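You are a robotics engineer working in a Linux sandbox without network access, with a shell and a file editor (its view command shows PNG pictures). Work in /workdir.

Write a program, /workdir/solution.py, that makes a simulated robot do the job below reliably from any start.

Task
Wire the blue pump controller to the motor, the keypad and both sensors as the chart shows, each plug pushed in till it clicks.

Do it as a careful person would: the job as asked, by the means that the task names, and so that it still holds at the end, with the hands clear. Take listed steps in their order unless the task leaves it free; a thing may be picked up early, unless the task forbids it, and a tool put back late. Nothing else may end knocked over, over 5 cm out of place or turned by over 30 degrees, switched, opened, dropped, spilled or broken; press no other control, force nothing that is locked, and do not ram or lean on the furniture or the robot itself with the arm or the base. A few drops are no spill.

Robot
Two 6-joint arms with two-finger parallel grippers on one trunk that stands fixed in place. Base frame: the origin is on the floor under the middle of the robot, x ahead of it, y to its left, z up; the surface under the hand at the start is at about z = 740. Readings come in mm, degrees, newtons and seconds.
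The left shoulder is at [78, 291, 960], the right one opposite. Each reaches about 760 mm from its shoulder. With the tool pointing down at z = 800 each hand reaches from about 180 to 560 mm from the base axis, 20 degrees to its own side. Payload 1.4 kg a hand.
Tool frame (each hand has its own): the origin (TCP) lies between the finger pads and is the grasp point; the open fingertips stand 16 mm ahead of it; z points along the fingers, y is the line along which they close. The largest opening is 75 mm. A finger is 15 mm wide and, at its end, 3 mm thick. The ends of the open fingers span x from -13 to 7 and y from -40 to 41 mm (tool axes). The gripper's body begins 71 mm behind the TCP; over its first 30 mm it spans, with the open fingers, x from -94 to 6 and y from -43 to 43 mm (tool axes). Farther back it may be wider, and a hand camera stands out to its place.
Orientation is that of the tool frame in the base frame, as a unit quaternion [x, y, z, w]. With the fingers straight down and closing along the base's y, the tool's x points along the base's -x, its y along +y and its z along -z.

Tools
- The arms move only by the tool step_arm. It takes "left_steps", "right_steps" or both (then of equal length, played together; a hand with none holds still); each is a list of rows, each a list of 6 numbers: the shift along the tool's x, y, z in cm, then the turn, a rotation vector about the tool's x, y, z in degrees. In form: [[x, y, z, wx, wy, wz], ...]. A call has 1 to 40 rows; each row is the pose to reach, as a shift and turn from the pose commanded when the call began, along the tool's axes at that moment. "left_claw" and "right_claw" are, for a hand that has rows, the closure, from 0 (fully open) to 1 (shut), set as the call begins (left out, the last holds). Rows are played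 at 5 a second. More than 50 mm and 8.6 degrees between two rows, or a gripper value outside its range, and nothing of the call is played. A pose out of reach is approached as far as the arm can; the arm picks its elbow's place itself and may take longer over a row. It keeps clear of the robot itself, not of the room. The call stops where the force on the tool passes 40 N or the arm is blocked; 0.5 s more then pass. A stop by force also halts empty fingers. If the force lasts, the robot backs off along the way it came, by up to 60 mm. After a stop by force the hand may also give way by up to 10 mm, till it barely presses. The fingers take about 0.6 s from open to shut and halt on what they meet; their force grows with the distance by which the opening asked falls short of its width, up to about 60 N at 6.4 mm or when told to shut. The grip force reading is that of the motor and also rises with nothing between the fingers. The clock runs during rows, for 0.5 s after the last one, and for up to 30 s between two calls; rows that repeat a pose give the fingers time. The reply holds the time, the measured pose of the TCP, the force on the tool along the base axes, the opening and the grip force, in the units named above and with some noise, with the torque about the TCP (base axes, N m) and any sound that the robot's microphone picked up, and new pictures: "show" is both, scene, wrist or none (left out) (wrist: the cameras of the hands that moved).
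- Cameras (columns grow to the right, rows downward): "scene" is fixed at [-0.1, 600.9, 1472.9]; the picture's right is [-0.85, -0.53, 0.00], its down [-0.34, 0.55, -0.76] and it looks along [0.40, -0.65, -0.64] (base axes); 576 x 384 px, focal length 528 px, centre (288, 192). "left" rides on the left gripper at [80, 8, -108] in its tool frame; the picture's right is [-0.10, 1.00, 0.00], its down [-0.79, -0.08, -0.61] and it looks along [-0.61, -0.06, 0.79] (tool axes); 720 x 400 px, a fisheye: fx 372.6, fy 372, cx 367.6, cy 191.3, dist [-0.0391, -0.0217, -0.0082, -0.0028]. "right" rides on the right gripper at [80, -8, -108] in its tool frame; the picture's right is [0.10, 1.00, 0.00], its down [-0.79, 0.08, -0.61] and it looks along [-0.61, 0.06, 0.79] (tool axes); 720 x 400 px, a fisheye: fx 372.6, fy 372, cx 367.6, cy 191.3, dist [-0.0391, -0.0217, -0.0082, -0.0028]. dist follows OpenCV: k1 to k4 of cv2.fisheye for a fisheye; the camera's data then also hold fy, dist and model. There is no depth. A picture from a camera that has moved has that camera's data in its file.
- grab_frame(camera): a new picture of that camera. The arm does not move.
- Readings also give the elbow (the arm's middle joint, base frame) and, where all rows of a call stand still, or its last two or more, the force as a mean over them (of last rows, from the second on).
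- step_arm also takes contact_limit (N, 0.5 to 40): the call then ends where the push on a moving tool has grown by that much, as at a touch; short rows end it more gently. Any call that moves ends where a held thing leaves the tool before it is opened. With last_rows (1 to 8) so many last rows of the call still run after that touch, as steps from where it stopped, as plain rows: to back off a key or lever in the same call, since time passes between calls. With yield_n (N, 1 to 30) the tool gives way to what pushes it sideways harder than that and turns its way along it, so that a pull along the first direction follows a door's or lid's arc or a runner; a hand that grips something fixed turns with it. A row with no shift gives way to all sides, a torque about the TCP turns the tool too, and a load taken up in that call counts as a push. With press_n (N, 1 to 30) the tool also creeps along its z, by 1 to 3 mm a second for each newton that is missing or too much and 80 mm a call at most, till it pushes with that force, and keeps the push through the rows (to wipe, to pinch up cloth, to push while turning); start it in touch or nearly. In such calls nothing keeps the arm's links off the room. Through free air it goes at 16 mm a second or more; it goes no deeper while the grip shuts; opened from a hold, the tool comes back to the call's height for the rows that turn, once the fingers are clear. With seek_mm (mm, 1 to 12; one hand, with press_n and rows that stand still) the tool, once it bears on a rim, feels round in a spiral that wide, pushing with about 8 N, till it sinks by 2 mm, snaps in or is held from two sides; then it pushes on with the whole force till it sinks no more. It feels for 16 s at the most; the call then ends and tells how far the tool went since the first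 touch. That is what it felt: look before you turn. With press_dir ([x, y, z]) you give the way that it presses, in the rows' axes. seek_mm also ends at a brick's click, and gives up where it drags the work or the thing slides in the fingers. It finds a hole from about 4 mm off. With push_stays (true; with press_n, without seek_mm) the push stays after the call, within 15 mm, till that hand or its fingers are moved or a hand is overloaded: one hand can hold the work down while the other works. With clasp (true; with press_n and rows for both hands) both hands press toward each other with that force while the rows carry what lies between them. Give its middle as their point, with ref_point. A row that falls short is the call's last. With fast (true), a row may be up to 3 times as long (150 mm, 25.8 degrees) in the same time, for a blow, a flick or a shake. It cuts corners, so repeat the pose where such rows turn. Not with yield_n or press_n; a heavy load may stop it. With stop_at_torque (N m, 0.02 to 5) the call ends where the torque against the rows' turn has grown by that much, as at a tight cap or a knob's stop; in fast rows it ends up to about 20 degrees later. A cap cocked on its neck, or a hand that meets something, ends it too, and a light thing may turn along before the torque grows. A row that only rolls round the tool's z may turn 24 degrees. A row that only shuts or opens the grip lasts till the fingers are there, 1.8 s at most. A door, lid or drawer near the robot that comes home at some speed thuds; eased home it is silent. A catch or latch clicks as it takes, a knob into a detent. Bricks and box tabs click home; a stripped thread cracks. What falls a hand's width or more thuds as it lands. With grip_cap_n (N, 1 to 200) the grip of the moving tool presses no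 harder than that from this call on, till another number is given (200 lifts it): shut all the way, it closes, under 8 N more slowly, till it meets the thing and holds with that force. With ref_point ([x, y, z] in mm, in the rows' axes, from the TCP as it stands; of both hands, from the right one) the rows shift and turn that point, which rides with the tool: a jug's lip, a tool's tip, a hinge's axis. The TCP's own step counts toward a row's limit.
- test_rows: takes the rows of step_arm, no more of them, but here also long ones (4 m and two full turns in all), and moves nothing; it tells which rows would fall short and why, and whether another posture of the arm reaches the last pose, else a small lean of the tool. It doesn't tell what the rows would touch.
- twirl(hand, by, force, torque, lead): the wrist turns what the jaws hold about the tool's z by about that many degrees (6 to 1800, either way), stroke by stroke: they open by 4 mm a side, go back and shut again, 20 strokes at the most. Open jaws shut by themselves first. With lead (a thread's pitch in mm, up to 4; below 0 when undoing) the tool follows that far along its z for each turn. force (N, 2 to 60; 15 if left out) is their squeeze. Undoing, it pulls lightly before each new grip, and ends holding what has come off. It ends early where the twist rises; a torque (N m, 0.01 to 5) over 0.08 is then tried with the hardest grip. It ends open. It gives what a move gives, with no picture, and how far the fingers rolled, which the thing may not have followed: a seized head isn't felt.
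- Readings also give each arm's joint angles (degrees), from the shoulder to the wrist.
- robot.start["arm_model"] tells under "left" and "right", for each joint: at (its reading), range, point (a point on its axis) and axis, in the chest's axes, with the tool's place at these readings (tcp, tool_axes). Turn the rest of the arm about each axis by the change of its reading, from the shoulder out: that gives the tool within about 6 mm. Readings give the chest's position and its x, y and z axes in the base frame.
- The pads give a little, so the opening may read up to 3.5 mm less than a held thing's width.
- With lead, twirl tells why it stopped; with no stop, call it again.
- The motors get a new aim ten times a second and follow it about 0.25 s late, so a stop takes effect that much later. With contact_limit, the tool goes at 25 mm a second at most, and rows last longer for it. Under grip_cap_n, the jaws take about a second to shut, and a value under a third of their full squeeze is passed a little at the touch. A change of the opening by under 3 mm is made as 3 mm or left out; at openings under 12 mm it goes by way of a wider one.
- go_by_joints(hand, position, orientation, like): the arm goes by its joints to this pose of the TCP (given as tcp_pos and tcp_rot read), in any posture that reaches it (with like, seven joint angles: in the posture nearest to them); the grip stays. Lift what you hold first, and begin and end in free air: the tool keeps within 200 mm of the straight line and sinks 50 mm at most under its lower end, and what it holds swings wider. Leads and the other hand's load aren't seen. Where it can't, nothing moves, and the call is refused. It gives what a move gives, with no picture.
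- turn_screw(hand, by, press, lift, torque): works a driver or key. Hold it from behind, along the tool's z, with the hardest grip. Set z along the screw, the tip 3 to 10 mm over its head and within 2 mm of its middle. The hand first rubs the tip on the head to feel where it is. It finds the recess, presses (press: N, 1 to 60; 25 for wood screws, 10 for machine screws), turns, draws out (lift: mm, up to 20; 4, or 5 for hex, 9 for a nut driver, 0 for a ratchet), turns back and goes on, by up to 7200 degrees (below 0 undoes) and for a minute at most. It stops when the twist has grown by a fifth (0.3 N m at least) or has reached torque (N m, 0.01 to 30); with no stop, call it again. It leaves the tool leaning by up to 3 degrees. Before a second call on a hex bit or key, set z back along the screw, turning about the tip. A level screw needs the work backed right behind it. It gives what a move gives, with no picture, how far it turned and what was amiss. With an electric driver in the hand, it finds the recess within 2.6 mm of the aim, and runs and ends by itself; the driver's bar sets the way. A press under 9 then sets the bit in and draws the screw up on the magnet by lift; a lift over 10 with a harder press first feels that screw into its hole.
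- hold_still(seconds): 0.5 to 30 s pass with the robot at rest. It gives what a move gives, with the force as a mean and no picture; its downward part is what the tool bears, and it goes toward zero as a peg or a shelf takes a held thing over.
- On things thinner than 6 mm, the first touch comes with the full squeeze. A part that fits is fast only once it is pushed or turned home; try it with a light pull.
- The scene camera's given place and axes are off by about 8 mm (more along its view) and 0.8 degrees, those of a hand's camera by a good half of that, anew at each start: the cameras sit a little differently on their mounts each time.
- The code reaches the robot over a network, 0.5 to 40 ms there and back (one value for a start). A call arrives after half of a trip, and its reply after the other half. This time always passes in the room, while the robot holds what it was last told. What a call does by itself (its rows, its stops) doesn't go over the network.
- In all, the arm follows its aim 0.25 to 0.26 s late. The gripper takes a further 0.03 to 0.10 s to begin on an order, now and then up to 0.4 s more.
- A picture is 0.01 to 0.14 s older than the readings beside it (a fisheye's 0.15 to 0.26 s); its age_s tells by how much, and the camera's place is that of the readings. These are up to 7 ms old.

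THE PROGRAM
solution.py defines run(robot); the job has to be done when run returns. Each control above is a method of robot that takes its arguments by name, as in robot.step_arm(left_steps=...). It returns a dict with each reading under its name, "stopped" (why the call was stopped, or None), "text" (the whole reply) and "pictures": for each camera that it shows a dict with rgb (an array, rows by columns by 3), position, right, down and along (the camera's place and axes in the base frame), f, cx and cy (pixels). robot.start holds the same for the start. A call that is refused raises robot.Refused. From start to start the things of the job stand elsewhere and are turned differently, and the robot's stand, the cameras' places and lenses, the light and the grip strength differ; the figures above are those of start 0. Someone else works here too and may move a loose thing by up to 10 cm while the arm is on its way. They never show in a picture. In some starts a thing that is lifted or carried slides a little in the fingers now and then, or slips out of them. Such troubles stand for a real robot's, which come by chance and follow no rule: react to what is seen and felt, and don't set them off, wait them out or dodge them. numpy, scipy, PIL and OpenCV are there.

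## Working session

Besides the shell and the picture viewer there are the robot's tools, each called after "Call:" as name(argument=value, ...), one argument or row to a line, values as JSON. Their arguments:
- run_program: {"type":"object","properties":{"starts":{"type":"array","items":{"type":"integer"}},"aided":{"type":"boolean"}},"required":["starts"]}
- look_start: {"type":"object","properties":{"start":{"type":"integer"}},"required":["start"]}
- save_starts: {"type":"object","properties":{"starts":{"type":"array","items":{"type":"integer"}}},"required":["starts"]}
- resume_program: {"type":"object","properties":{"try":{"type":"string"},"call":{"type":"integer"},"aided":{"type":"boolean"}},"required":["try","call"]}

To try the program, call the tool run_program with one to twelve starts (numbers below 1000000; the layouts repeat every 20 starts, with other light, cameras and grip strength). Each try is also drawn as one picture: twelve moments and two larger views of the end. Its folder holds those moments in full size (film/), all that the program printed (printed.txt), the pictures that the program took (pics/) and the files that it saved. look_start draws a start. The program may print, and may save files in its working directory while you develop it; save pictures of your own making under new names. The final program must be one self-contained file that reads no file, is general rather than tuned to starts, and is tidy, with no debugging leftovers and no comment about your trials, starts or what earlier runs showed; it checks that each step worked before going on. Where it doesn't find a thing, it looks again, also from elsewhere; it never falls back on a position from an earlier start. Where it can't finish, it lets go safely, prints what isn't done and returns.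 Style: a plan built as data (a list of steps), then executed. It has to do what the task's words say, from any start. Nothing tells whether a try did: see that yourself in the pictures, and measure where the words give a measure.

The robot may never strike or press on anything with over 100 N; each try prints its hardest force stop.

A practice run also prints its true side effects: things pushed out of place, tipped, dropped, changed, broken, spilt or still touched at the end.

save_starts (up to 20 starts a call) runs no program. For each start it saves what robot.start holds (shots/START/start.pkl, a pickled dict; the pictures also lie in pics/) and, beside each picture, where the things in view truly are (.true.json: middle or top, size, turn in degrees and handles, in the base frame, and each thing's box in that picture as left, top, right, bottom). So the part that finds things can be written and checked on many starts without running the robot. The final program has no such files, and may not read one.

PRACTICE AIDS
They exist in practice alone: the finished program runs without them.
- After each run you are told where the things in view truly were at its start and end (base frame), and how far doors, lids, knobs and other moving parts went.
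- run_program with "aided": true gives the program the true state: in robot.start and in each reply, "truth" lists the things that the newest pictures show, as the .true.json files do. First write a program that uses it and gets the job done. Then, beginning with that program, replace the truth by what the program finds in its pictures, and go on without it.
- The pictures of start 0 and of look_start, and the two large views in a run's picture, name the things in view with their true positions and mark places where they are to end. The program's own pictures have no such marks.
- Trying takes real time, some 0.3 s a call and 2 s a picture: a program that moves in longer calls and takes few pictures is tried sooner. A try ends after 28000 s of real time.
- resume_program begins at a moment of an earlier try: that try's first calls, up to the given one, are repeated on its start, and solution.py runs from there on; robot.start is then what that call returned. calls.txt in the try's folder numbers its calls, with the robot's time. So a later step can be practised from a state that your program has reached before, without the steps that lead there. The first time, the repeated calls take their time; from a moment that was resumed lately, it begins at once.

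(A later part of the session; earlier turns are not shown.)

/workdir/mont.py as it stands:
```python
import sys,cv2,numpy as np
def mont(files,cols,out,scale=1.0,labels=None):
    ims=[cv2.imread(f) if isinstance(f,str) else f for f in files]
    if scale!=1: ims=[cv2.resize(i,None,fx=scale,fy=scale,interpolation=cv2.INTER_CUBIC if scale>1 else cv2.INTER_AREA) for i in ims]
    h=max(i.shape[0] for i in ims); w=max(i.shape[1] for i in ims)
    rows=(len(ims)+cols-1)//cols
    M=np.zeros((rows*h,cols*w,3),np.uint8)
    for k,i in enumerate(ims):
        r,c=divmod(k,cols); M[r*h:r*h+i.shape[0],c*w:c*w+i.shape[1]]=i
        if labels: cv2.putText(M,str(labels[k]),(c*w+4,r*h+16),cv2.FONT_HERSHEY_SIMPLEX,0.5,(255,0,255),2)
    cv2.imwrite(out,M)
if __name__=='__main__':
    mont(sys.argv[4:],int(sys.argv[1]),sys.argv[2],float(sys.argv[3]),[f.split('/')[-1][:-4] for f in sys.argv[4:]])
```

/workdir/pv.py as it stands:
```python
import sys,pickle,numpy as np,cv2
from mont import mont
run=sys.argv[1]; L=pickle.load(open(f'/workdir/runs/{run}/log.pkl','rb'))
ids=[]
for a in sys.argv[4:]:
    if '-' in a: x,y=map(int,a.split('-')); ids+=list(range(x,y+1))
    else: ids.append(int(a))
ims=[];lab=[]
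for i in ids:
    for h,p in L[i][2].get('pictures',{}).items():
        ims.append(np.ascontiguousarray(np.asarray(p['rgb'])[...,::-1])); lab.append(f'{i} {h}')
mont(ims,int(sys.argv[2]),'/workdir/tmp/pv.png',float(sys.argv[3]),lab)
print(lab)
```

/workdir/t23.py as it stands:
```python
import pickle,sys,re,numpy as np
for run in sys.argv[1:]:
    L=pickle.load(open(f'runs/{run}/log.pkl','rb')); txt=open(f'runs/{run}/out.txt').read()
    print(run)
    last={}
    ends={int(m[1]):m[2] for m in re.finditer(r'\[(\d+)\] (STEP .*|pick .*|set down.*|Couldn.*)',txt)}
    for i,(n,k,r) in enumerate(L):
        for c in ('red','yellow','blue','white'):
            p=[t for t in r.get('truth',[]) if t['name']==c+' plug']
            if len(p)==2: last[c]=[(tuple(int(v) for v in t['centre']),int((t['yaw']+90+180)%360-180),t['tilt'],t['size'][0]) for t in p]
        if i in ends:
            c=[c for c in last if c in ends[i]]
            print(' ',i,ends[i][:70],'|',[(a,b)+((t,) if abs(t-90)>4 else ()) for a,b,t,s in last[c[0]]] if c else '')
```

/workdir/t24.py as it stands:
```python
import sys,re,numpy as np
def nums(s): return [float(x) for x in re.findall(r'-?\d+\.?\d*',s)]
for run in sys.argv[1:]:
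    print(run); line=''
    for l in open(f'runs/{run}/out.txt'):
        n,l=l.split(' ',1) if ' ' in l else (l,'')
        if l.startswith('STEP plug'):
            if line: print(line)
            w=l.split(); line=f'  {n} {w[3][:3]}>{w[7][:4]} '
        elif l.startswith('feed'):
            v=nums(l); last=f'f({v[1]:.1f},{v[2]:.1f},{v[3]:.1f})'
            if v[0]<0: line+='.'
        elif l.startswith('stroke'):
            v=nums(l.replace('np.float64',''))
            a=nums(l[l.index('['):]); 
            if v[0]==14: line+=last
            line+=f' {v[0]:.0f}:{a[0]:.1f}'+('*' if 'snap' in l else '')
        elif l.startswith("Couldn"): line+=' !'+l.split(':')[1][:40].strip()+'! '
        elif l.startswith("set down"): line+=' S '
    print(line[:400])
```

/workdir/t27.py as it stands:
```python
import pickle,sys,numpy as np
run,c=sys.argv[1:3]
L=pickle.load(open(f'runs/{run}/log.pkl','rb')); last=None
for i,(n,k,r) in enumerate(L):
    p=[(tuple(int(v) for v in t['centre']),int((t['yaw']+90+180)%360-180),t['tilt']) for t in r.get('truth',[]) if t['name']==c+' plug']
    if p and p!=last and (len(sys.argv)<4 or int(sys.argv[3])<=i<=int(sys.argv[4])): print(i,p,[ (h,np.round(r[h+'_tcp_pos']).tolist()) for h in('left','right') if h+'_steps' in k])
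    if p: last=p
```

```bash
cd /workdir; python3 t23.py 023_start8 | cut -c1-200 | sed -n 3,34p; python3 t27.py 023_start8 yellow 112 166 | cut -c1-170; sed -n '/STEP plug the yellow lead into the controller/,/STEP plug the red/p' runs/023_start8/out.txt | cut -c1-250 | grep -v look | head -50; python3 pv.py 023_start8 3 0.75 14-16 115-170 
```

```text
  7 STEP find the devices with the right hand | 
  14 STEP plug the white lead into the flow sensor | [((260, -152, 747), 110), ((293, -138, 747), 113)]
  18 pick white [ 294.22 -131.21  747.  ] 114 right 34.0 35 8.0 0 0 | [((260, -152, 747), 110), ((293, -138, 747), 113)]
  35 STEP put the other white plug aside | [((286, -207, 747), 120), ((474, -410, 785), 0)]
  37 STEP plug the red lead into the motor | [((298, -18, 748), -116), ((335, -34, 748), -111)]
  42 pick red [333.61 -29.46 748.  ] -110 left 42.0 35 8.0 0 0 | [((298, -18, 748), -116), ((335, -34, 748), -111)]
  59 STEP put the other red plug aside | [((303, 83, 748), -127), ((475, 210, 785), 0)]
  65 pick red [299.34  89.73 748.  ] -126 left 42 0 0 0 0 | [((303, 83, 748), -127), ((475, 210, 785), 0)]
  69 set down [257.29  24.64 748.  ] -89 | 
  75 STEP plug the blue lead into the pressure sensor | [((373, -172, 747), 76), ((416, -197, 747), 79)]
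  79 pick blue [ 416.92 -186.37  747.  ] 80 right 34.0 35 8.0 0 0 | [((373, -172, 747), 76), ((416, -197, 747), 79)]
  96 STEP plug the blue lead into the controller | [((364, -212, 747), 72), ((474, -290, 785), 0)]
  99 pick blue [ 366.39 -202.71  747.  ] 73 right 34.0 35 8.0 0 0 | [((364, -212, 747), 72), ((474, -290, 785), 0)]
  118 STEP plug the yellow lead into the keypad | [((399, 24, 747), -84), ((442, 22, 747), -83)]
  122 pick yellow [438.95  31.72 747.  ] -82 left 36.0 26 8.0 0 0 | [((399, 24, 747), -84), ((442, 22, 747), -83)]
  139 STEP plug the yellow lead into the controller | [((380, 25, 748), -112), ((475, 90, 784), 0)]
  142 Couldn't plug the yellow lead into the controller: the yellow plug isn | [((380, 25, 748), -112), ((475, 90, 784), 0)]
  145 pick yellow [375.16  32.92 747.  ] -98 left 36.0 30 8.0 0 0 | [((380, 25, 748), -112), ((475, 90, 784), 0)]
  152 set down [407.98 -20.09 747.  ] 1 | 
  159 Couldn't plug the yellow lead into the controller: the yellow plug isn | [((399, -52, 750), 133), ((475, 90, 785), 0)]
  162 Couldn't plug the yellow lead into the controller: the yellow plug isn | [((399, -52, 750), 133), ((475, 90, 785), 0)]
  165 STEP plug the red lead into the controller | [((252, 24, 748), -133), ((475, 210, 785), 0)]
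  169 pick red [248.96  28.9  748.  ] -131 left 42.0 35 8.0 0 0 | [((252, 24, 748), -133), ((475, 210, 785), 0)]
  188 STEP plug the white lead into the controller | [((287, -207, 747), 89), ((474, -410, 785), 0)]
  192 pick white [ 289.19 -200.16  747.  ] 90 right 34.0 35 8.0 0 0 | [((287, -207, 747), 89), ((474, -410, 785), 0)]
  211 STEP see that the white plug is home in the flow sensor | [((474, -124, 785), 0), ((474, -410, 785), -1)]
  212 STEP see that the white plug is home in the controller | [((474, -124, 785), 0), ((474, -410, 785), -1)]
  213 STEP see that the blue plug is home in the pressure sensor | [((474, -172, 785), 0), ((474, -290, 785), 0)]
  214 STEP see that the blue plug is home in the controller | [((474, -172, 785), 0), ((474, -290, 785), 0)]
  215 STEP see that the yellow plug is home in the keypad | [((414, -67, 750), 118), ((475, 90, 785), 0)]
  217 STEP see that the yellow plug is home in the controller | [((414, -67, 750), 118), ((475, 90, 785), 0)]
  220 Couldn't see that the yellow plug is home in the controller: no hand h | [((414, -67, 750), 118), ((475, 90, 785), 0)]
125 [((399, 24, 747), -84, 90), ((439, 22, 747), -84, 90)] [('left', [433.0, 26.0, 761.0])]
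126 [((399, 23, 747), -84, 90), ((441, 22, 806), -84, 90)] [('left', [438.0, 28.0, 821.0])]
127 [((379, 15, 748), -90, 90), ((405, 39, 812), -1, 91)] [('left', [392.0, 32.0, 827.0])]
128 [((379, 19, 748), -138, 90), ((432, 88, 799), 0, 90)] [('left', [422.0, 84.0, 813.0])]
129 [((379, 23, 748), -116, 90), ((451, 88, 786), 0, 90)] [('left', [441.0, 84.0, 800.0])]
130 [((380, 24, 748), -114, 90), ((457, 89, 786), 0, 90)] [('left', [447.0, 85.0, 800.0])]
131 [((380, 24, 748), -113, 90), ((459, 89, 786), 0, 90)] [('left', [449.0, 85.0, 800.0])]
132 [((380, 24, 748), -113, 90), ((462, 89, 786), 0, 90)] [('left', [452.0, 85.0, 800.0])]
133 [((380, 24, 748), -113, 90), ((464, 90, 786), 0, 90)] [('left', [454.0, 86.0, 800.0])]
134 [((380, 25, 748), -112, 90), ((465, 90, 785), 0, 90)] [('left', [455.0, 85.0, 799.0])]
135 [((380, 25, 748), -111, 90), ((471, 90, 785), 0, 91)] [('left', [460.0, 84.0, 799.0])]
136 [((380, 25, 748), -112, 90), ((475, 90, 785), 0, 91)] [('left', [465.0, 85.0, 799.0])]
137 [((380, 25, 748), -112, 90), ((475, 90, 784), 0, 91)] [('left', [465.0, 85.0, 799.0])]
148 [((381, 25, 748), -149, 90), ((475, 90, 784), 0, 91)] [('left', [377.0, 27.0, 761.0])]
149 [((379, 28, 807), -143, 89), ((475, 90, 784), 0, 91)] [('left', [378.0, 32.0, 820.0])]
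150 [((401, 24, 809), -89, 87), ((475, 90, 785), 0, 91)] [('left', [391.0, 16.0, 824.0])]
151 [((431, -25, 796), -93, 88), ((475, 90, 785), 0, 91)] [('left', [421.0, -33.0, 811.0])]
152 [((450, -28, 785), -83, 88), ((475, 90, 785), 0, 91)] [('left', [441.0, -35.0, 800.0])]
153 [((403, -27, 764), -88, 79), ((475, 90, 785), 0, 91)] [('left', [393.0, -36.0, 780.0])]
154 [((402, -26, 752), -90, 79), ((475, 90, 785), 0, 91)] [('left', [394.0, -33.0, 767.0])]
155 [((403, -29, 751), 167, 90), ((475, 90, 785), 0, 91)] [('left', [394.0, -34.0, 768.0])]
156 [((399, -52, 750), 133, 90), ((475, 90, 785), 0, 91)] [('left', [394.0, -34.0, 801.0])]
[139] STEP plug the yellow lead into the controller
[141] seen [('yellow', array([379.,  35.]), -97, np.False_, 2.5), ('red', array([263.,  39.]), -130, np.False_, 2.47), ('white', array([ 288., -204.]), 91, np.False_, 2.16)]
[142] hover 0.39 0.79 [ 9.1  -2.04 -0.08 -1.73 -0.49 -2.54] [375.63  25.77 744.75] -100
[142] Couldn't plug the yellow lead into the controller: the yellow plug isn't where it was seen
[144] seen [('yellow', array([376.,  33.]), -98, np.False_, 2.48), ('red', array([262.,  38.]), -131, np.False_, 2.48), ('white', array([ 284., -204.]), 90, np.False_, 2.19)]
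[145] hover 0.52 0.57 [ 0.34 -0.44  1.19 -0.37 -2.06  0.29] [375.16  32.92 748.53] -98
[145] pick yellow [375.16  32.92 747.  ] -98 left 36.0 30 8.0 0 0
[146] hover 0.51 0.62 [ 0.4   1.93  1.89 -0.17 -3.12 -0.28] [377.02  32.26 748.89] -98
[147] miss [-1.31  0.27  0.02 -0.13 -0.15  0.24] [0.7 1.  0.8]
[149] grip 0.49 [ 1.01  0.52  1.46 -0.04 -3.04 -0.08] 0.61 [ 11.28  -0.83  -3.8   -0.17 -11.89  -0.22] 13.1 [-6.84 -0.54 10.55]
[150] lined [ 0.75  1.98 -0.01 -0.42  0.31  0.34] [-0.79  1.75 -0.06]
[150] grip 0.48 [ 1.49  0.6   1.31 -0.05 -2.46 -0.04] 0.49 [  9.56  -0.46  -3.15  -0.17 -11.32   0.05] 13.1 [-7.42 -0.61 10.65]
[151] lined [ 0.07  3.36  0.02 -0.6   0.09  0.15] [-0.27  1.59  0.16]
[151] grip 0.41 [ 1.43  0.65  1.34 -0.07 -2.85 -0.01] 0.43 [ 10.11  -0.42  -3.33  -0.19 -11.78   0.12] 13.1 [-7.29 -0.67 10.67]
[152] lined [ 0.02  0.69  0.46 -0.16  0.04  0.16] [-1.51  1.32  0.15]
[152] grip 0.33 [ 1.49  0.62  1.4  -0.06 -2.72 -0.02] 0.47 [  9.76  -0.44  -3.09  -0.18 -11.72   0.07] 13.1 [-7.38 -0.64 10.59]
[152] Couldn't plug the yellow lead into the controller: the yellow plug has slid in the fingers
[152] set down [407.98 -20.09 747.  ] 1
[158] seen [('red', array([249.,  30.]), -132, np.False_, 2.48), ('white', array([ 288., -204.]), 91, np.False_, 2.17), ('yellow', array([398., -46.]), -46, np.False_, 1.94)]
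[159] hover 0.28 0.55 [ 2.55  0.42  1.55  0.35 -0.92  7.21] [400.17 -47.41 748.62] -39
[159] Couldn't plug the yellow lead into the controller: the yellow plug isn't where it was seen
[161] seen [('red', array([249.,  30.]), -131, np.False_, 2.47), ('white', array([ 288., -203.]), 91, np.False_, 2.19), ('yellow', array([397., -44.]), -47, np.False_, 2.0)]
[162] hover 0.32 0.54 [ 0.59 -0.01  1.18  0.98 -0.42  7.05] [397.93 -44.56 750.9 ] -40
[162] Couldn't plug the yellow lead into the controller: the yellow plug isn't where it was seen
[164] seen [('red', array([249.,  30.]), -132, np.False_, 2.48), ('white', array([ 286., -203.]), 90, np.False_, 2.21), ('yellow', array([397., -45.]), -47, np.False_, 1.93)]
[165] hover 0.34 0.41 [ 3.51  1.89  0.95 -0.42 -0.72 -0.09] [401.29 -46.29 748.43] -47
[165] Couldn't plug the yellow lead into the controller: the yellow plug isn't where it was seen
[165] STEP plug the red lead into the controller
['14 right', '15 right', '16 right', '118 right', '120 left', '121 left', '122 left', '123 left', '126 left', '127 left', '128 left', '129 left', '139 left', '140 left', '141 left', '142 left', '143 left', '144 left', '145 left', '146 left', '149 left', '150 left', '151 left', '152 left', '157 left', '158 left', '159 left', '160 left', '161 left', '162 left', '163 left', '164 left', '165 left', '166 left', '167 left', '169 left', '170 left']
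```

View /workdir/runs/023_start8/film.png

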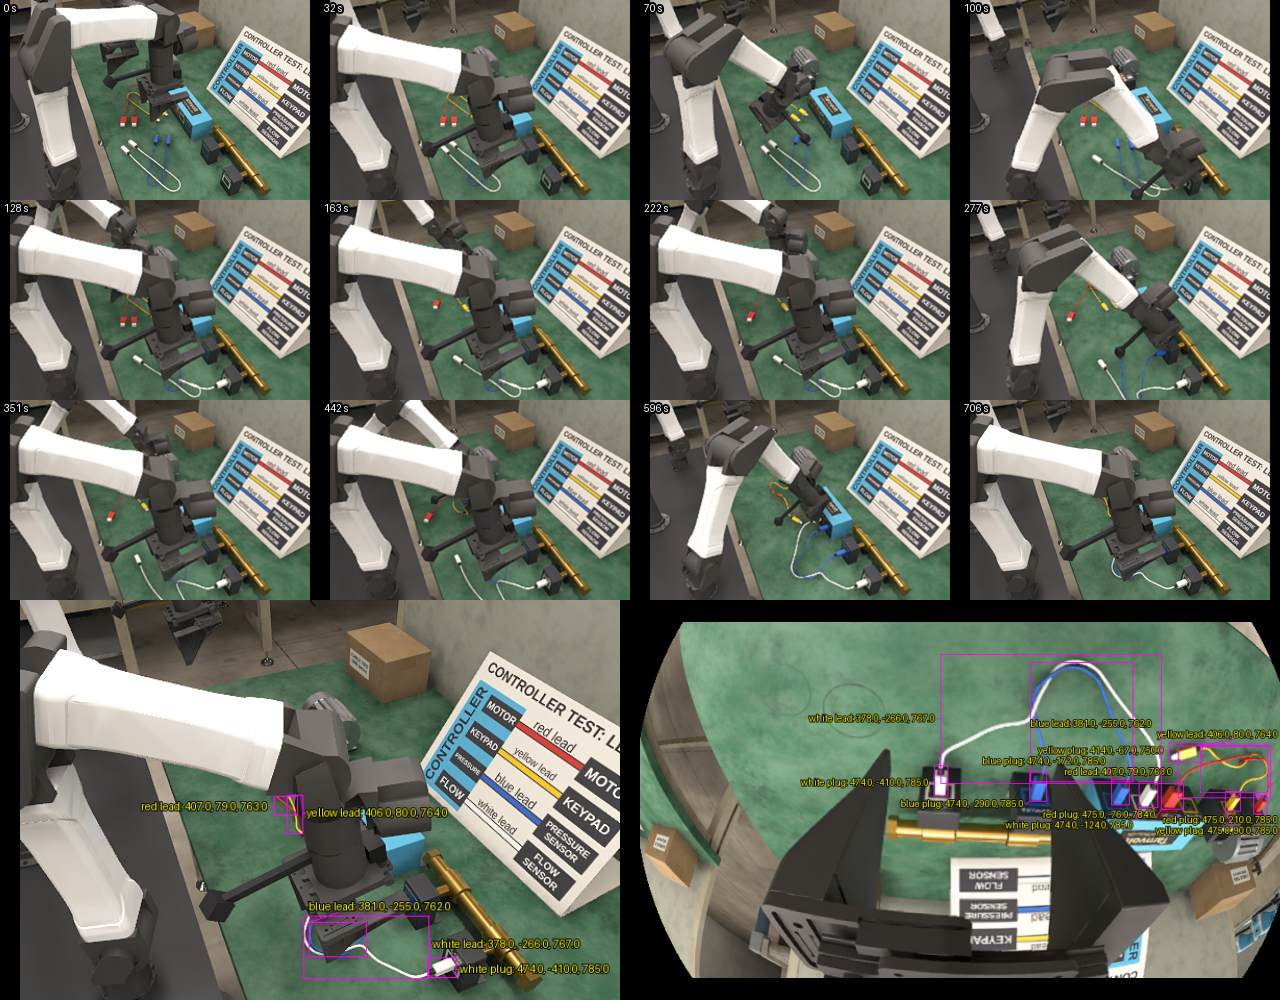

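```bash
cd /workdir && python3 pv.py 023_start8 3 0.8 15 120 121 126 127 128 140 142 146 149 152 157 159 166 167
```

```text
['15 right', '120 left', '121 left', '126 left', '127 left', '128 left', '140 left', '142 left', '146 left', '149 left', '152 left', '157 left', '159 left', '166 left', '167 left']
```

View /workdir/tmp/pv.png

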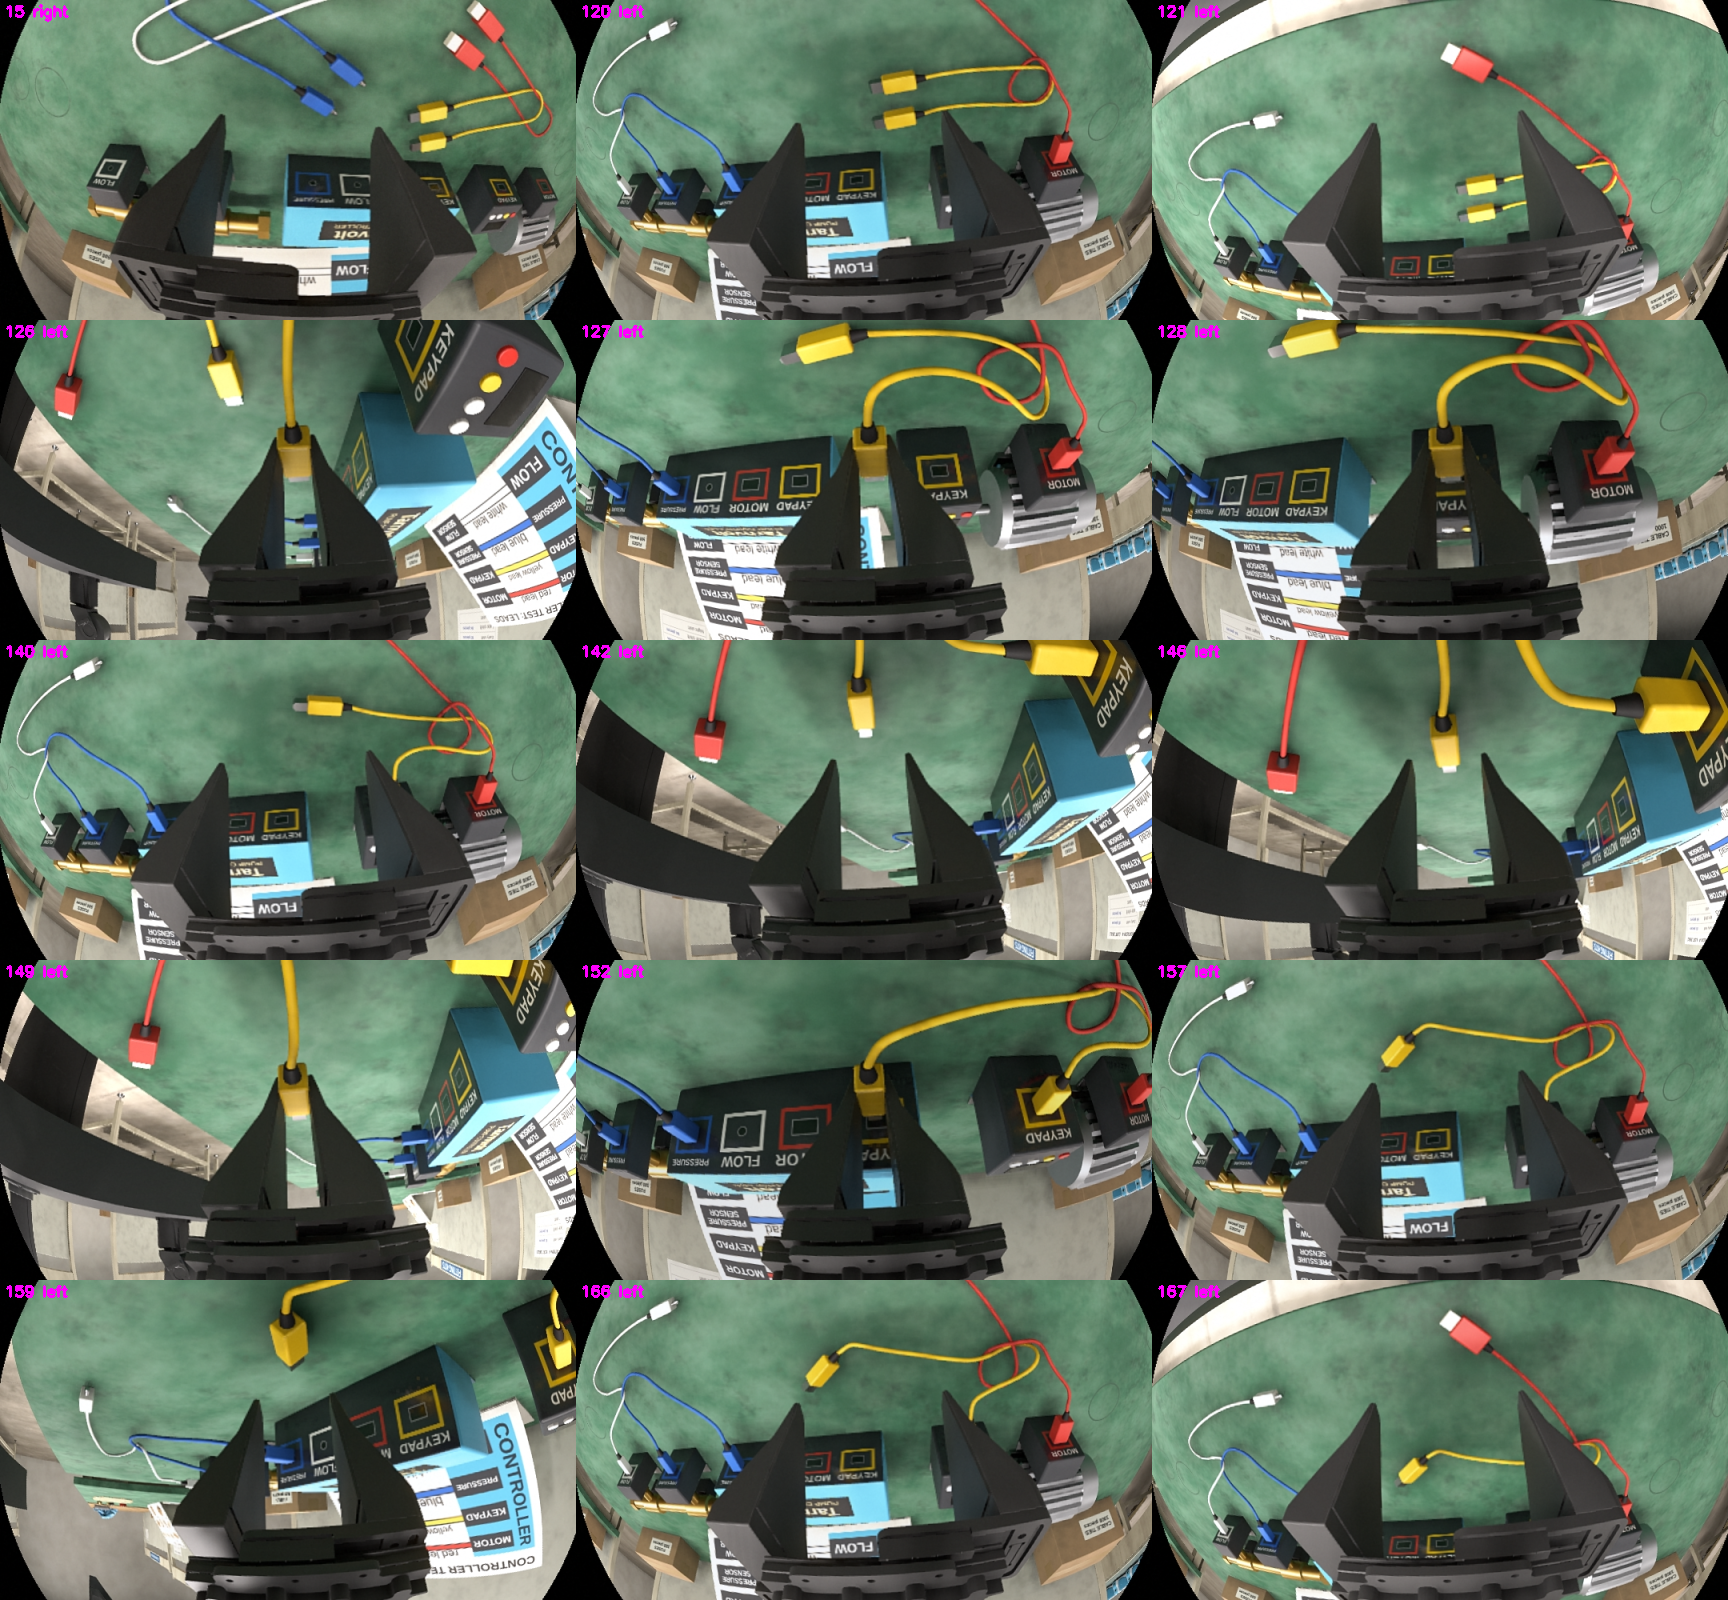

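```bash
cd /workdir && python3 t23.py 023_start18 | cut -c1-200 | sed -n 3,30p; python3 t24.py 022_start* 023_start* 2>&1 | tail -5;  python3 t24.py $(cd runs; ls -d 023_*) 2>&1 | cut -c1-200 | tail -60
```

```text
  7 STEP find the devices with the right hand | 
  14 STEP plug the white lead into the flow sensor | [((326, -126, 747), 90), ((371, -126, 747), 90)]
  19 pick white [ 368.76 -130.15  747.  ] 89 right 34.0 35 8.0 0 0 | [((326, -126, 747), 90), ((371, -126, 747), 90)]
  36 STEP put the other white plug aside | [((325, -128, 747), 73), ((473, -260, 785), 1)]
  41 pick white [ 321.66 -133.1   747.  ] 72 right 34 0 0 0 0 | [((325, -128, 747), 73), ((473, -260, 785), 1)]
  46 set down [258.39 -74.07 747.  ] 89 | 
  52 STEP plug the red lead into the motor | [((285, 58, 748), -96), ((329, 54, 748), -96)]
  56 pick red [329.74  47.62 748.  ] -97 left 42.0 35 8.0 0 0 | [((285, 58, 748), -96), ((329, 54, 748), -96)]
  74 STEP put the other red plug aside | [((285, 75, 748), -84), ((475, 360, 784), 0)]
  76 STEP plug the blue lead into the pressure sensor | [((409, 80, 747), 85), ((453, 76, 747), 85)]
  80 pick blue [454.55  72.3  747.  ] 84 right 28.0 35 8.0 -8 0 | [((409, 80, 747), 85), ((453, 76, 747), 85)]
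  102 STEP plug the blue lead into the controller | [((401, 58, 747), 59), ((474, -140, 785), 0)]
  107 pick blue [401.48  53.27 747.  ] 58 right 34.0 35 8.0 0 0 | [((401, 58, 747), 59), ((474, -140, 785), 0)]
  124 STEP plug the yellow lead into the keypad | [((402, 198, 747), -88), ((446, 199, 747), -88)]
  128 pick yellow [449.08 192.8  747.  ] -90 left 36.0 26 8.0 8 0 | [((402, 198, 747), -88), ((446, 199, 747), -88)]
  152 STEP plug the yellow lead into the controller | [((416, 158, 747), -36), ((475, 240, 785), 0)]
  155 pick yellow [415.5  152.52 747.  ] -38 left 36.0 35 8.0 0 0 | [((416, 158, 747), -36), ((475, 240, 785), 0)]
  186 STEP plug the red lead into the controller | [((285, 75, 748), -84), ((475, 360, 784), 0)]
  189 pick red [285.97  68.73 748.  ] -85 left 42.0 35 8.0 0 0 | [((285, 75, 748), -84), ((475, 360, 784), 0)]
  241 STEP plug the white lead into the controller | [((259, -74, 747), 90), ((473, -260, 785), 1)]
  245 pick white [256.88 -76.53 747.  ] 89 right 34.0 35 8.0 0 0 | [((259, -74, 747), 90), ((473, -260, 785), 1)]
  262 STEP see that the white plug is home in the flow sensor | [((474, 26, 785), 0), ((473, -260, 785), 0)]
  263 STEP see that the white plug is home in the controller | [((474, 26, 785), 0), ((473, -260, 785), 0)]
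  264 STEP see that the blue plug is home in the pressure sensor | [((474, -22, 785), 0), ((474, -140, 785), 0)]
  265 STEP see that the blue plug is home in the controller | [((474, -22, 785), 0), ((474, -140, 785), 0)]
  266 STEP see that the yellow plug is home in the keypad | [((475, 122, 785), 0), ((475, 240, 785), 0)]
  268 STEP see that the yellow plug is home in the controller | [((475, 122, 785), 0), ((475, 240, 785), 0)]
  269 STEP see that the red plug is home in the motor | [((475, 74, 785), 1), ((475, 360, 784), 0)]
Traceback (most recent call last):
  File "/workdir/t24.py", line 5, in <module>
    for l in open(f'runs/{run}/out.txt'):
             ~~~~^^^^^^^^^^^^^^^^^^^^^^^
FileNotFoundError: [Errno 2] No such file or directory: 'runs/022_start*/out.txt'
023_start1
  [14] whi>flow .f(3.1,0.3,-1.1) 14:6.2 18:7.6 22:13.3*
  [36] red>moto ..f(1.9,0.2,0.4) 14:6.8 18:7.6 22:12.2*
  [61] blu>pres .f(1.3,0.5,-0.1) 14:3.9 18:6.0 22:10.3*
  [84] blu>cont .f(2.6,-0.8,-1.2) 14:6.4 18:7.7 22:11.7*
  [104] yel>keyp .f(1.5,0.1,-0.2) 14:6.4 18:7.7 22:12.1*
  [125] yel>cont .f(1.1,0.4,0.1) 14:6.6 18:7.9 22:11.4*
  [145] red>cont ..f(1.7,0.8,0.1) 14:6.0 18:6.9 22:11.2*
  [166] whi>cont .f(3.1,1.6,-0.0) 14:5.6 18:7.6 22:11.6*
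023_start18
  [14] whi>flow .f(2.3,-0.3,-0.3) 14:4.0 18:6.9 22:10.4* S 
  [52] red>moto ...f(1.5,-0.3,-0.9) 14:6.2 18:12.5*
  [76] blu>pres .f(2.7,-0.1,-1.3) 14:6.8 18:7.5 22:11.6*
  [102] blu>cont .f(2.5,-0.1,-0.3) 14:6.0 18:6.6 22:10.3*
  [124] yel>keyp ...f(1.3,0.1,-0.9) 14:7.2 18:8.2 22:12.6*
  [152] yel>cont .f(0.6,0.2,-0.2) 14:4.6 18:6.1 22:7.0 28:8.4 28:10.5*f(0.6,0.2,-0.2) 14:9.4 18:9.2 22:9.3 28:9.5 28:9.2 28:9.9
  [186] red>cont ...f(0.1,1.1,-2.6) 14:-0.2 18:-0.1...f(0.3,0.5,-2.5) 14:-0.1 18:-0.6..f(1.5,0.2,0.4) 14:5.4 18:6.1 22:10.6*f(1.5,0.2,0.4) 14:9.7 18:9.8 22:9.8 28:9.8 28:9.7 28:9.6
  [241] whi>cont .f(1.6,0.2,-0.2) 14:5.0 18:6.0 22:9.5*f(1.6,0.2,-0.2) 14:9.3 18:9.3 22:9.3 28:9.6 28:9.2 28:9.1
023_start3
  [14] whi>flow .f(2.7,-1.6,-1.6) 14:4.4 18:7.5 22:11.5*
  [36] red>moto ..f(3.3,0.4,-0.2) 14:6.9 18:8.8 22:13.4*
  [60] blu>pres .f(0.5,-0.2,-0.3) 14:3.1 18:5.7 22:9.2*
  [84] blu>cont .f(2.3,0.5,-0.3) 14:4.7 18:6.6 22:10.9*
  [106] yel>keyp .f(-0.1,-0.2,-0.9) 14:4.1 18:5.6 22:10.6*
  [132] yel>cont .f(1.7,0.5,-0.2) 14:2.4 18:5.7 22:7.3 28:11.7*
  [155] red>cont .f(2.0,1.0,-0.2) 14:5.8 18:6.9 22:11.4*
  [176] whi>cont .f(1.4,-0.1,0.2) 14:4.1 18:5.4 22:9.6*
023_start4
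  [14] whi>flow .f(2.6,0.6,-1.0) 14:6.5 18:6.8 22:11.8*
  [37] red>moto ..f(3.7,-0.3,0.5) 14:6.2 18:8.9 22:14.3*
  [62] blu>pres .f(1.7,-0.0,-0.7) 14:4.0 18:6.3 22:11.2*
  [83] blu>cont .f(2.1,0.4,-0.5) 14:5.6 18:7.2 22:11.4*
  [103] yel>keyp .f(1.8,-0.3,0.1) 14:6.9 18:8.8 22:12.7*
  [124] yel>cont .f(1.9,0.1,0.2) 14:6.9 18:8.6 22:12.1*
  [144] red>cont .f(1.9,0.8,-0.5) 14:5.7 18:7.4 22:10.5 28:12.3*
  [168] whi>cont .f(2.2,0.2,-0.6) 14:5.3 18:5.9 22:10.6*
023_start7
  [14] whi>flow .f(1.6,-0.6,-0.6) 14:4.4 18:7.2 22:8.4 28:12.3* S 
  [48] red>moto .f(2.8,0.4,0.2) 14:3.5 18:4.1 22:13.6* S 
  [85] blu>pres .f(1.8,0.5,-0.6) 14:4.0 18:6.9 22:10.9*
  [108] blu>cont .f(2.2,0.4,-0.9) 14:5.8 18:7.1 22:10.7*
  [131] yel>keyp .f(2.0,-0.0,-0.3) 14:7.0 18:7.9 22:13.0*
  [153] yel>cont .f(2.1,-0.4,-0.0) 14:6.1 18:7.4 22:11.3*
  [173] red>cont ..f(2.5,-0.4,-0.3) 14:7.1 18:7.5 22:11.2*
  [194] whi>cont .f(1.6,0.2,-0.4) 14:5.3 18:6.6 22:10.1*
023_start8
  [14] whi>flow .f(3.2,0.5,-0.4) 14:7.3 18:7.7 22:12.8*
  [37] red>moto .f(1.9,0.3,-0.7) 14:7.7 18:8.1 22:13.7* S 
  [75] blu>pres .f(2.4,0.0,-1.1) 14:3.4 18:6.9 22:11.9*
  [96] blu>cont .f(2.5,-0.4,-1.6) 14:3.9 18:7.0 22:9.4 28:11.7*
  [118] yel>keyp .f(2.2,0.5,0.2) 14:2.9 18:7.9 22:13.0*
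  [139] yel>cont  !the yellow plug isn't where it was seen!  !the yellow plug has slid in the fingers!  S  !the yellow plug isn't where it was seen!  !the yellow plug isn't where it was seen!  !the ye
  [165] red>cont ..f(3.5,0.2,-0.0) 14:6.5 18:7.7 22:11.1*
  [188] whi>cont ..f(2.3,0.2,-0.0) 14:3.7 18:5.2 22:10.2* !no hand has room at the yellow plug!  !no hand has room at the yellow plug!  !no hand has room at the yellow plug!  !no hand has room at the 
```

Call:
run_program(
  starts=[5,16,9,10,11,14,2,0],
  aided=true,
)

```text
start 5: the program ran to its end; ended at 521 s after 197 calls; force stops 0; side effects: none; picture: runs/024_start5/film.png
truly, at the start (base frame, mm): red lead middle [331.0, 247.0, 743.0]; red plug middle [310.0, 112.0, 748.0], turned 179.0 degrees; red plug middle [351.0, 119.0, 748.0], turned 179.0 degrees; yellow lead middle [395.0, 198.0, 744.0]; yellow plug middle [423.0, 94.0, 747.0], turned -155.0 degrees; yellow plug middle [463.0, 111.0, 747.0], turned -153.0 degrees; blue lead middle [413.0, -183.0, 743.0]; blue plug middle [409.0, -76.0, 747.0], turned -10.0 degrees; blue plug middle [452.0, -83.0, 747.0], turned -10.0 degrees; white lead middle [309.0, -129.0, 742.0]; white plug middle [311.0, 3.0, 747.0], turned -11.0 degrees; white plug middle [355.0, -6.0, 747.0], turned -11.0 degrees
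truly, at the end (base frame, mm): red lead middle [423.0, 163.0, 761.0]; red plug middle [525.0, 24.0, 784.0], turned -90.0 degrees; red plug middle [525.0, 310.0, 785.0], turned -89.0 degrees; yellow lead middle [432.0, 157.0, 764.0]; yellow plug middle [525.0, 72.0, 784.0], turned -90.0 degrees; yellow plug middle [525.0, 190.0, 785.0], turned -90.0 degrees; blue lead middle [424.0, -131.0, 763.0]; blue plug middle [524.0, -72.0, 785.0], turned -90.0 degrees; blue plug middle [524.0, -190.0, 785.0], turned -90.0 degrees; white lead middle [420.0, -167.0, 763.0]; white plug middle [524.0, -24.0, 785.0], turned -90.0 degrees; white plug middle [523.0, -310.0, 785.0], turned -90.0 degrees
[197] All four leads are plugged in.

start 16: the program ran to its end; ended at 558 s after 211 calls; force stops 0; side effects: none; picture: runs/024_start16/film.png
truly, at the start (base frame, mm): red lead middle [294.0, 280.0, 742.0]; red plug middle [284.0, 147.0, 748.0], turned -175.0 degrees; red plug middle [328.0, 152.0, 748.0], turned -175.0 degrees; yellow lead middle [367.0, 151.0, 743.0]; yellow plug middle [386.0, 42.0, 747.0], turned -152.0 degrees; yellow plug middle [425.0, 63.0, 747.0], turned -152.0 degrees; blue lead middle [361.0, -161.0, 745.0]; blue plug middle [366.0, -48.0, 747.0], turned -10.0 degrees; blue plug middle [406.0, -72.0, 747.0], turned -8.0 degrees; white lead middle [325.0, -186.0, 742.0]; white plug middle [263.0, -71.0, 747.0], turned 19.0 degrees; white plug middle [304.0, -56.0, 747.0], turned 15.0 degrees
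truly, at the end (base frame, mm): red lead middle [369.0, 216.0, 762.0]; red plug middle [475.0, 74.0, 784.0], turned -90.0 degrees; red plug middle [475.0, 360.0, 785.0], turned -89.0 degrees; yellow lead middle [375.0, 188.0, 763.0]; yellow plug middle [476.0, 122.0, 785.0], turned -90.0 degrees; yellow plug middle [475.0, 240.0, 785.0], turned -90.0 degrees; blue lead middle [374.0, -81.0, 763.0]; blue plug middle [474.0, -22.0, 785.0], turned -90.0 degrees; blue plug middle [474.0, -140.0, 785.0], turned -90.0 degrees; white lead middle [370.0, -117.0, 763.0]; white plug middle [474.0, 26.0, 785.0], turned -90.0 degrees; white plug middle [474.0, -260.0, 785.0], turned -90.0 degrees
[211] All four leads are plugged in.

start 9: the program ran to its end; ended at 521 s after 199 calls; force stops 0; side effects: none; picture: runs/024_start9/film.png
truly, at the start (base frame, mm): red lead middle [288.0, 289.0, 742.0]; red plug middle [299.0, 156.0, 748.0], turned -166.0 degrees; red plug middle [342.0, 167.0, 748.0], turned -166.0 degrees; yellow lead middle [457.0, 249.0, 743.0]; yellow plug middle [421.0, 146.0, 747.0], turned 173.0 degrees; yellow plug middle [465.0, 141.0, 747.0], turned 173.0 degrees; blue lead middle [383.0, -61.0, 743.0]; blue plug middle [397.0, 45.0, 747.0], turned -19.0 degrees; blue plug middle [438.0, 30.0, 747.0], turned -19.0 degrees; white lead middle [237.0, -95.0, 735.0]; white plug middle [300.0, 21.0, 747.0], turned -38.0 degrees; white plug middle [334.0, -7.0, 747.0], turned -38.0 degrees
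truly, at the end (base frame, mm): red lead middle [419.0, 266.0, 762.0]; red plug middle [525.0, 124.0, 784.0], turned -90.0 degrees; red plug middle [525.0, 410.0, 785.0], turned -90.0 degrees; yellow lead middle [424.0, 231.0, 763.0]; yellow plug middle [525.0, 172.0, 785.0], turned -90.0 degrees; yellow plug middle [526.0, 290.0, 785.0], turned -90.0 degrees; blue lead middle [424.0, -31.0, 763.0]; blue plug middle [524.0, 28.0, 785.0], turned -90.0 degrees; blue plug middle [524.0, -90.0, 785.0], turned -90.0 degrees; white lead middle [420.0, -67.0, 763.0]; white plug middle [524.0, 76.0, 785.0], turned -90.0 degrees; white plug middle [524.0, -210.0, 785.0], turned -90.0 degrees
[199] All four leads are plugged in.

start 10: the program ran to its end; ended at 522 s after 198 calls; force stops 0; side effects: none; picture: runs/024_start10/film.png
truly, at the start (base frame, mm): red lead middle [254.0, 175.0, 742.0]; red plug middle [239.0, 43.0, 748.0], turned -177.0 degrees; red plug middle [283.0, 45.0, 748.0], turned -177.0 degrees; yellow lead middle [420.0, 154.0, 743.0]; yellow plug middle [387.0, 50.0, 747.0], turned 174.0 degrees; yellow plug middle [431.0, 46.0, 747.0], turned 174.0 degrees; blue lead middle [400.0, -220.0, 743.0]; blue plug middle [380.0, -115.0, 747.0], turned -1.0 degrees; blue plug middle [424.0, -116.0, 747.0], turned -1.0 degrees; white lead middle [254.0, -221.0, 742.0]; white plug middle [258.0, -90.0, 747.0], turned -11.0 degrees; white plug middle [301.0, -98.0, 747.0], turned -11.0 degrees
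truly, at the end (base frame, mm): red lead middle [369.0, 116.0, 762.0]; red plug middle [475.0, -26.0, 784.0], turned -90.0 degrees; red plug middle [475.0, 260.0, 785.0], turned -90.0 degrees; yellow lead middle [374.0, 81.0, 763.0]; yellow plug middle [475.0, 22.0, 785.0], turned -90.0 degrees; yellow plug middle [475.0, 140.0, 785.0], turned -90.0 degrees; blue lead middle [374.0, -181.0, 763.0]; blue plug middle [474.0, -122.0, 785.0], turned -90.0 degrees; blue plug middle [474.0, -240.0, 784.0], turned -90.0 degrees; white lead middle [369.0, -217.0, 762.0]; white plug middle [474.0, -74.0, 785.0], turned -90.0 degrees; white plug middle [473.0, -360.0, 784.0], turned -90.0 degrees
[198] All four leads are plugged in.

start 11: the program ran to its end; ended at 514 s after 196 calls; force stops 0; side effects: none; picture: runs/024_start11/film.png
truly, at the start (base frame, mm): red lead middle [279.0, 212.0, 742.0]; red plug middle [297.0, 81.0, 748.0], turned -163.0 degrees; red plug middle [339.0, 94.0, 748.0], turned -163.0 degrees; yellow lead middle [478.0, 70.0, 743.0]; yellow plug middle [415.0, -19.0, 747.0], turned 157.0 degrees; yellow plug middle [456.0, -36.0, 747.0], turned 157.0 degrees; blue lead middle [417.0, -221.0, 743.0]; blue plug middle [417.0, -114.0, 747.0], turned -12.0 degrees; blue plug middle [460.0, -123.0, 747.0], turned -12.0 degrees; white lead middle [315.0, -217.0, 742.0]; white plug middle [316.0, -85.0, 747.0], turned -10.0 degrees; white plug middle [360.0, -93.0, 747.0], turned -10.0 degrees
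truly, at the end (base frame, mm): red lead middle [419.0, 116.0, 762.0]; red plug middle [525.0, -26.0, 784.0], turned -89.0 degrees; red plug middle [525.0, 260.0, 785.0], turned -90.0 degrees; yellow lead middle [424.0, 81.0, 763.0]; yellow plug middle [525.0, 22.0, 785.0], turned -90.0 degrees; yellow plug middle [525.0, 140.0, 785.0], turned -90.0 degrees; blue lead middle [424.0, -181.0, 763.0]; blue plug middle [524.0, -122.0, 785.0], turned -90.0 degrees; blue plug middle [524.0, -240.0, 785.0], turned -90.0 degrees; white lead middle [420.0, -217.0, 763.0]; white plug middle [524.0, -74.0, 785.0], turned -90.0 degrees; white plug middle [524.0, -360.0, 785.0], turned -90.0 degrees
[196] All four leads are plugged in.

start 14: the program ran to its end; ended at 535 s after 206 calls; force stops 0; side effects: none; picture: runs/024_start14/film.png
truly, at the start (base frame, mm): red lead middle [256.0, 297.0, 741.0]; red plug middle [292.0, 168.0, 748.0], turned -155.0 degrees; red plug middle [332.0, 187.0, 748.0], turned -155.0 degrees; yellow lead middle [477.0, 253.0, 743.0]; yellow plug middle [418.0, 161.0, 747.0], turned 159.0 degrees; yellow plug middle [459.0, 146.0, 747.0], turned 159.0 degrees; blue lead middle [455.0, -59.0, 743.0]; blue plug middle [442.0, 47.0, 747.0], turned -5.0 degrees; blue plug middle [486.0, 43.0, 747.0], turned -5.0 degrees; white lead middle [273.0, -36.0, 742.0]; white plug middle [291.0, 94.0, 747.0], turned -18.0 degrees; white plug middle [333.0, 81.0, 747.0], turned -18.0 degrees
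truly, at the end (base frame, mm): red lead middle [419.0, 266.0, 762.0]; red plug middle [525.0, 124.0, 784.0], turned -90.0 degrees; red plug middle [525.0, 410.0, 784.0], turned -90.0 degrees; yellow lead middle [424.0, 231.0, 762.0]; yellow plug middle [525.0, 172.0, 784.0], turned -90.0 degrees; yellow plug middle [525.0, 290.0, 785.0], turned -90.0 degrees; blue lead middle [424.0, -31.0, 762.0]; blue plug middle [524.0, 28.0, 785.0], turned -90.0 degrees; blue plug middle [523.0, -90.0, 784.0], turned -90.0 degrees; white lead middle [419.0, -66.0, 764.0]; white plug middle [524.0, 76.0, 784.0], turned -90.0 degrees; white plug middle [523.0, -210.0, 786.0], turned -91.0 degrees
[206] All four leads are plugged in.

start 2: the program ran to its end; ended at 531 s after 202 calls; force stops 0; side effects: none; picture: runs/024_start2/film.png
truly, at the start (base frame, mm): red lead middle [392.0, 304.0, 742.0]; red plug middle [333.0, 185.0, 748.0], turned 163.0 degrees; red plug middle [375.0, 172.0, 748.0], turned 163.0 degrees; yellow lead middle [463.0, 238.0, 743.0]; yellow plug middle [428.0, 135.0, 747.0], turned 172.0 degrees; yellow plug middle [471.0, 129.0, 747.0], turned 172.0 degrees; blue lead middle [457.0, -73.0, 743.0]; blue plug middle [439.0, 32.0, 747.0], turned -2.0 degrees; blue plug middle [483.0, 31.0, 747.0], turned -2.0 degrees; white lead middle [360.0, -35.0, 742.0]; white plug middle [311.0, 87.0, 747.0], turned 12.0 degrees; white plug middle [354.0, 97.0, 747.0], turned 12.0 degrees
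truly, at the end (base frame, mm): red lead middle [419.0, 267.0, 762.0]; red plug middle [525.0, 124.0, 784.0], turned -90.0 degrees; red plug middle [525.0, 410.0, 784.0], turned -90.0 degrees; yellow lead middle [424.0, 231.0, 763.0]; yellow plug middle [525.0, 172.0, 785.0], turned -90.0 degrees; yellow plug middle [525.0, 290.0, 785.0], turned -90.0 degrees; blue lead middle [424.0, -31.0, 762.0]; blue plug middle [524.0, 28.0, 784.0], turned -90.0 degrees; blue plug middle [523.0, -90.0, 784.0], turned -90.0 degrees; white lead middle [419.0, -67.0, 764.0]; white plug middle [524.0, 76.0, 784.0], turned -90.0 degrees; white plug middle [523.0, -210.0, 786.0], turned -90.0 degrees
[202] All four leads are plugged in.

start 0: the program ran to its end; ended at 552 s after 207 calls; force stops 0; side effects: none; picture: runs/024_start0/film.png
truly, at the start (base frame, mm): red lead middle [351.0, 233.0, 742.0]; red plug middle [323.0, 103.0, 748.0], turned 177.0 degrees; red plug middle [367.0, 101.0, 748.0], turned 177.0 degrees; yellow lead middle [426.0, 293.0, 743.0]; yellow plug middle [422.0, 184.0, 747.0], turned -170.0 degrees; yellow plug middle [465.0, 192.0, 747.0], turned -170.0 degrees; blue lead middle [426.0, -41.0, 743.0]; blue plug middle [421.0, 66.0, 747.0], turned -9.0 degrees; blue plug middle [465.0, 59.0, 747.0], turned -10.0 degrees; white lead middle [455.0, -206.0, 743.0]; white plug middle [421.0, -78.0, 747.0], turned 6.0 degrees; white plug middle [465.0, -74.0, 747.0], turned 5.0 degrees
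truly, at the end (base frame, mm): red lead middle [419.0, 217.0, 762.0]; red plug middle [525.0, 74.0, 784.0], turned -90.0 degrees; red plug middle [525.0, 360.0, 785.0], turned -90.0 degrees; yellow lead middle [424.0, 181.0, 763.0]; yellow plug middle [525.0, 122.0, 785.0], turned -90.0 degrees; yellow plug middle [525.0, 240.0, 785.0], turned -90.0 degrees; blue lead middle [424.0, -81.0, 763.0]; blue plug middle [524.0, -22.0, 785.0], turned -90.0 degrees; blue plug middle [524.0, -140.0, 785.0], turned -90.0 degrees; white lead middle [425.0, -114.0, 765.0]; white plug middle [524.0, 26.0, 785.0], turned -90.0 degrees; white plug middle [524.0, -260.0, 785.0], turned -91.0 degrees
[207] All four leads are plugged in.
```

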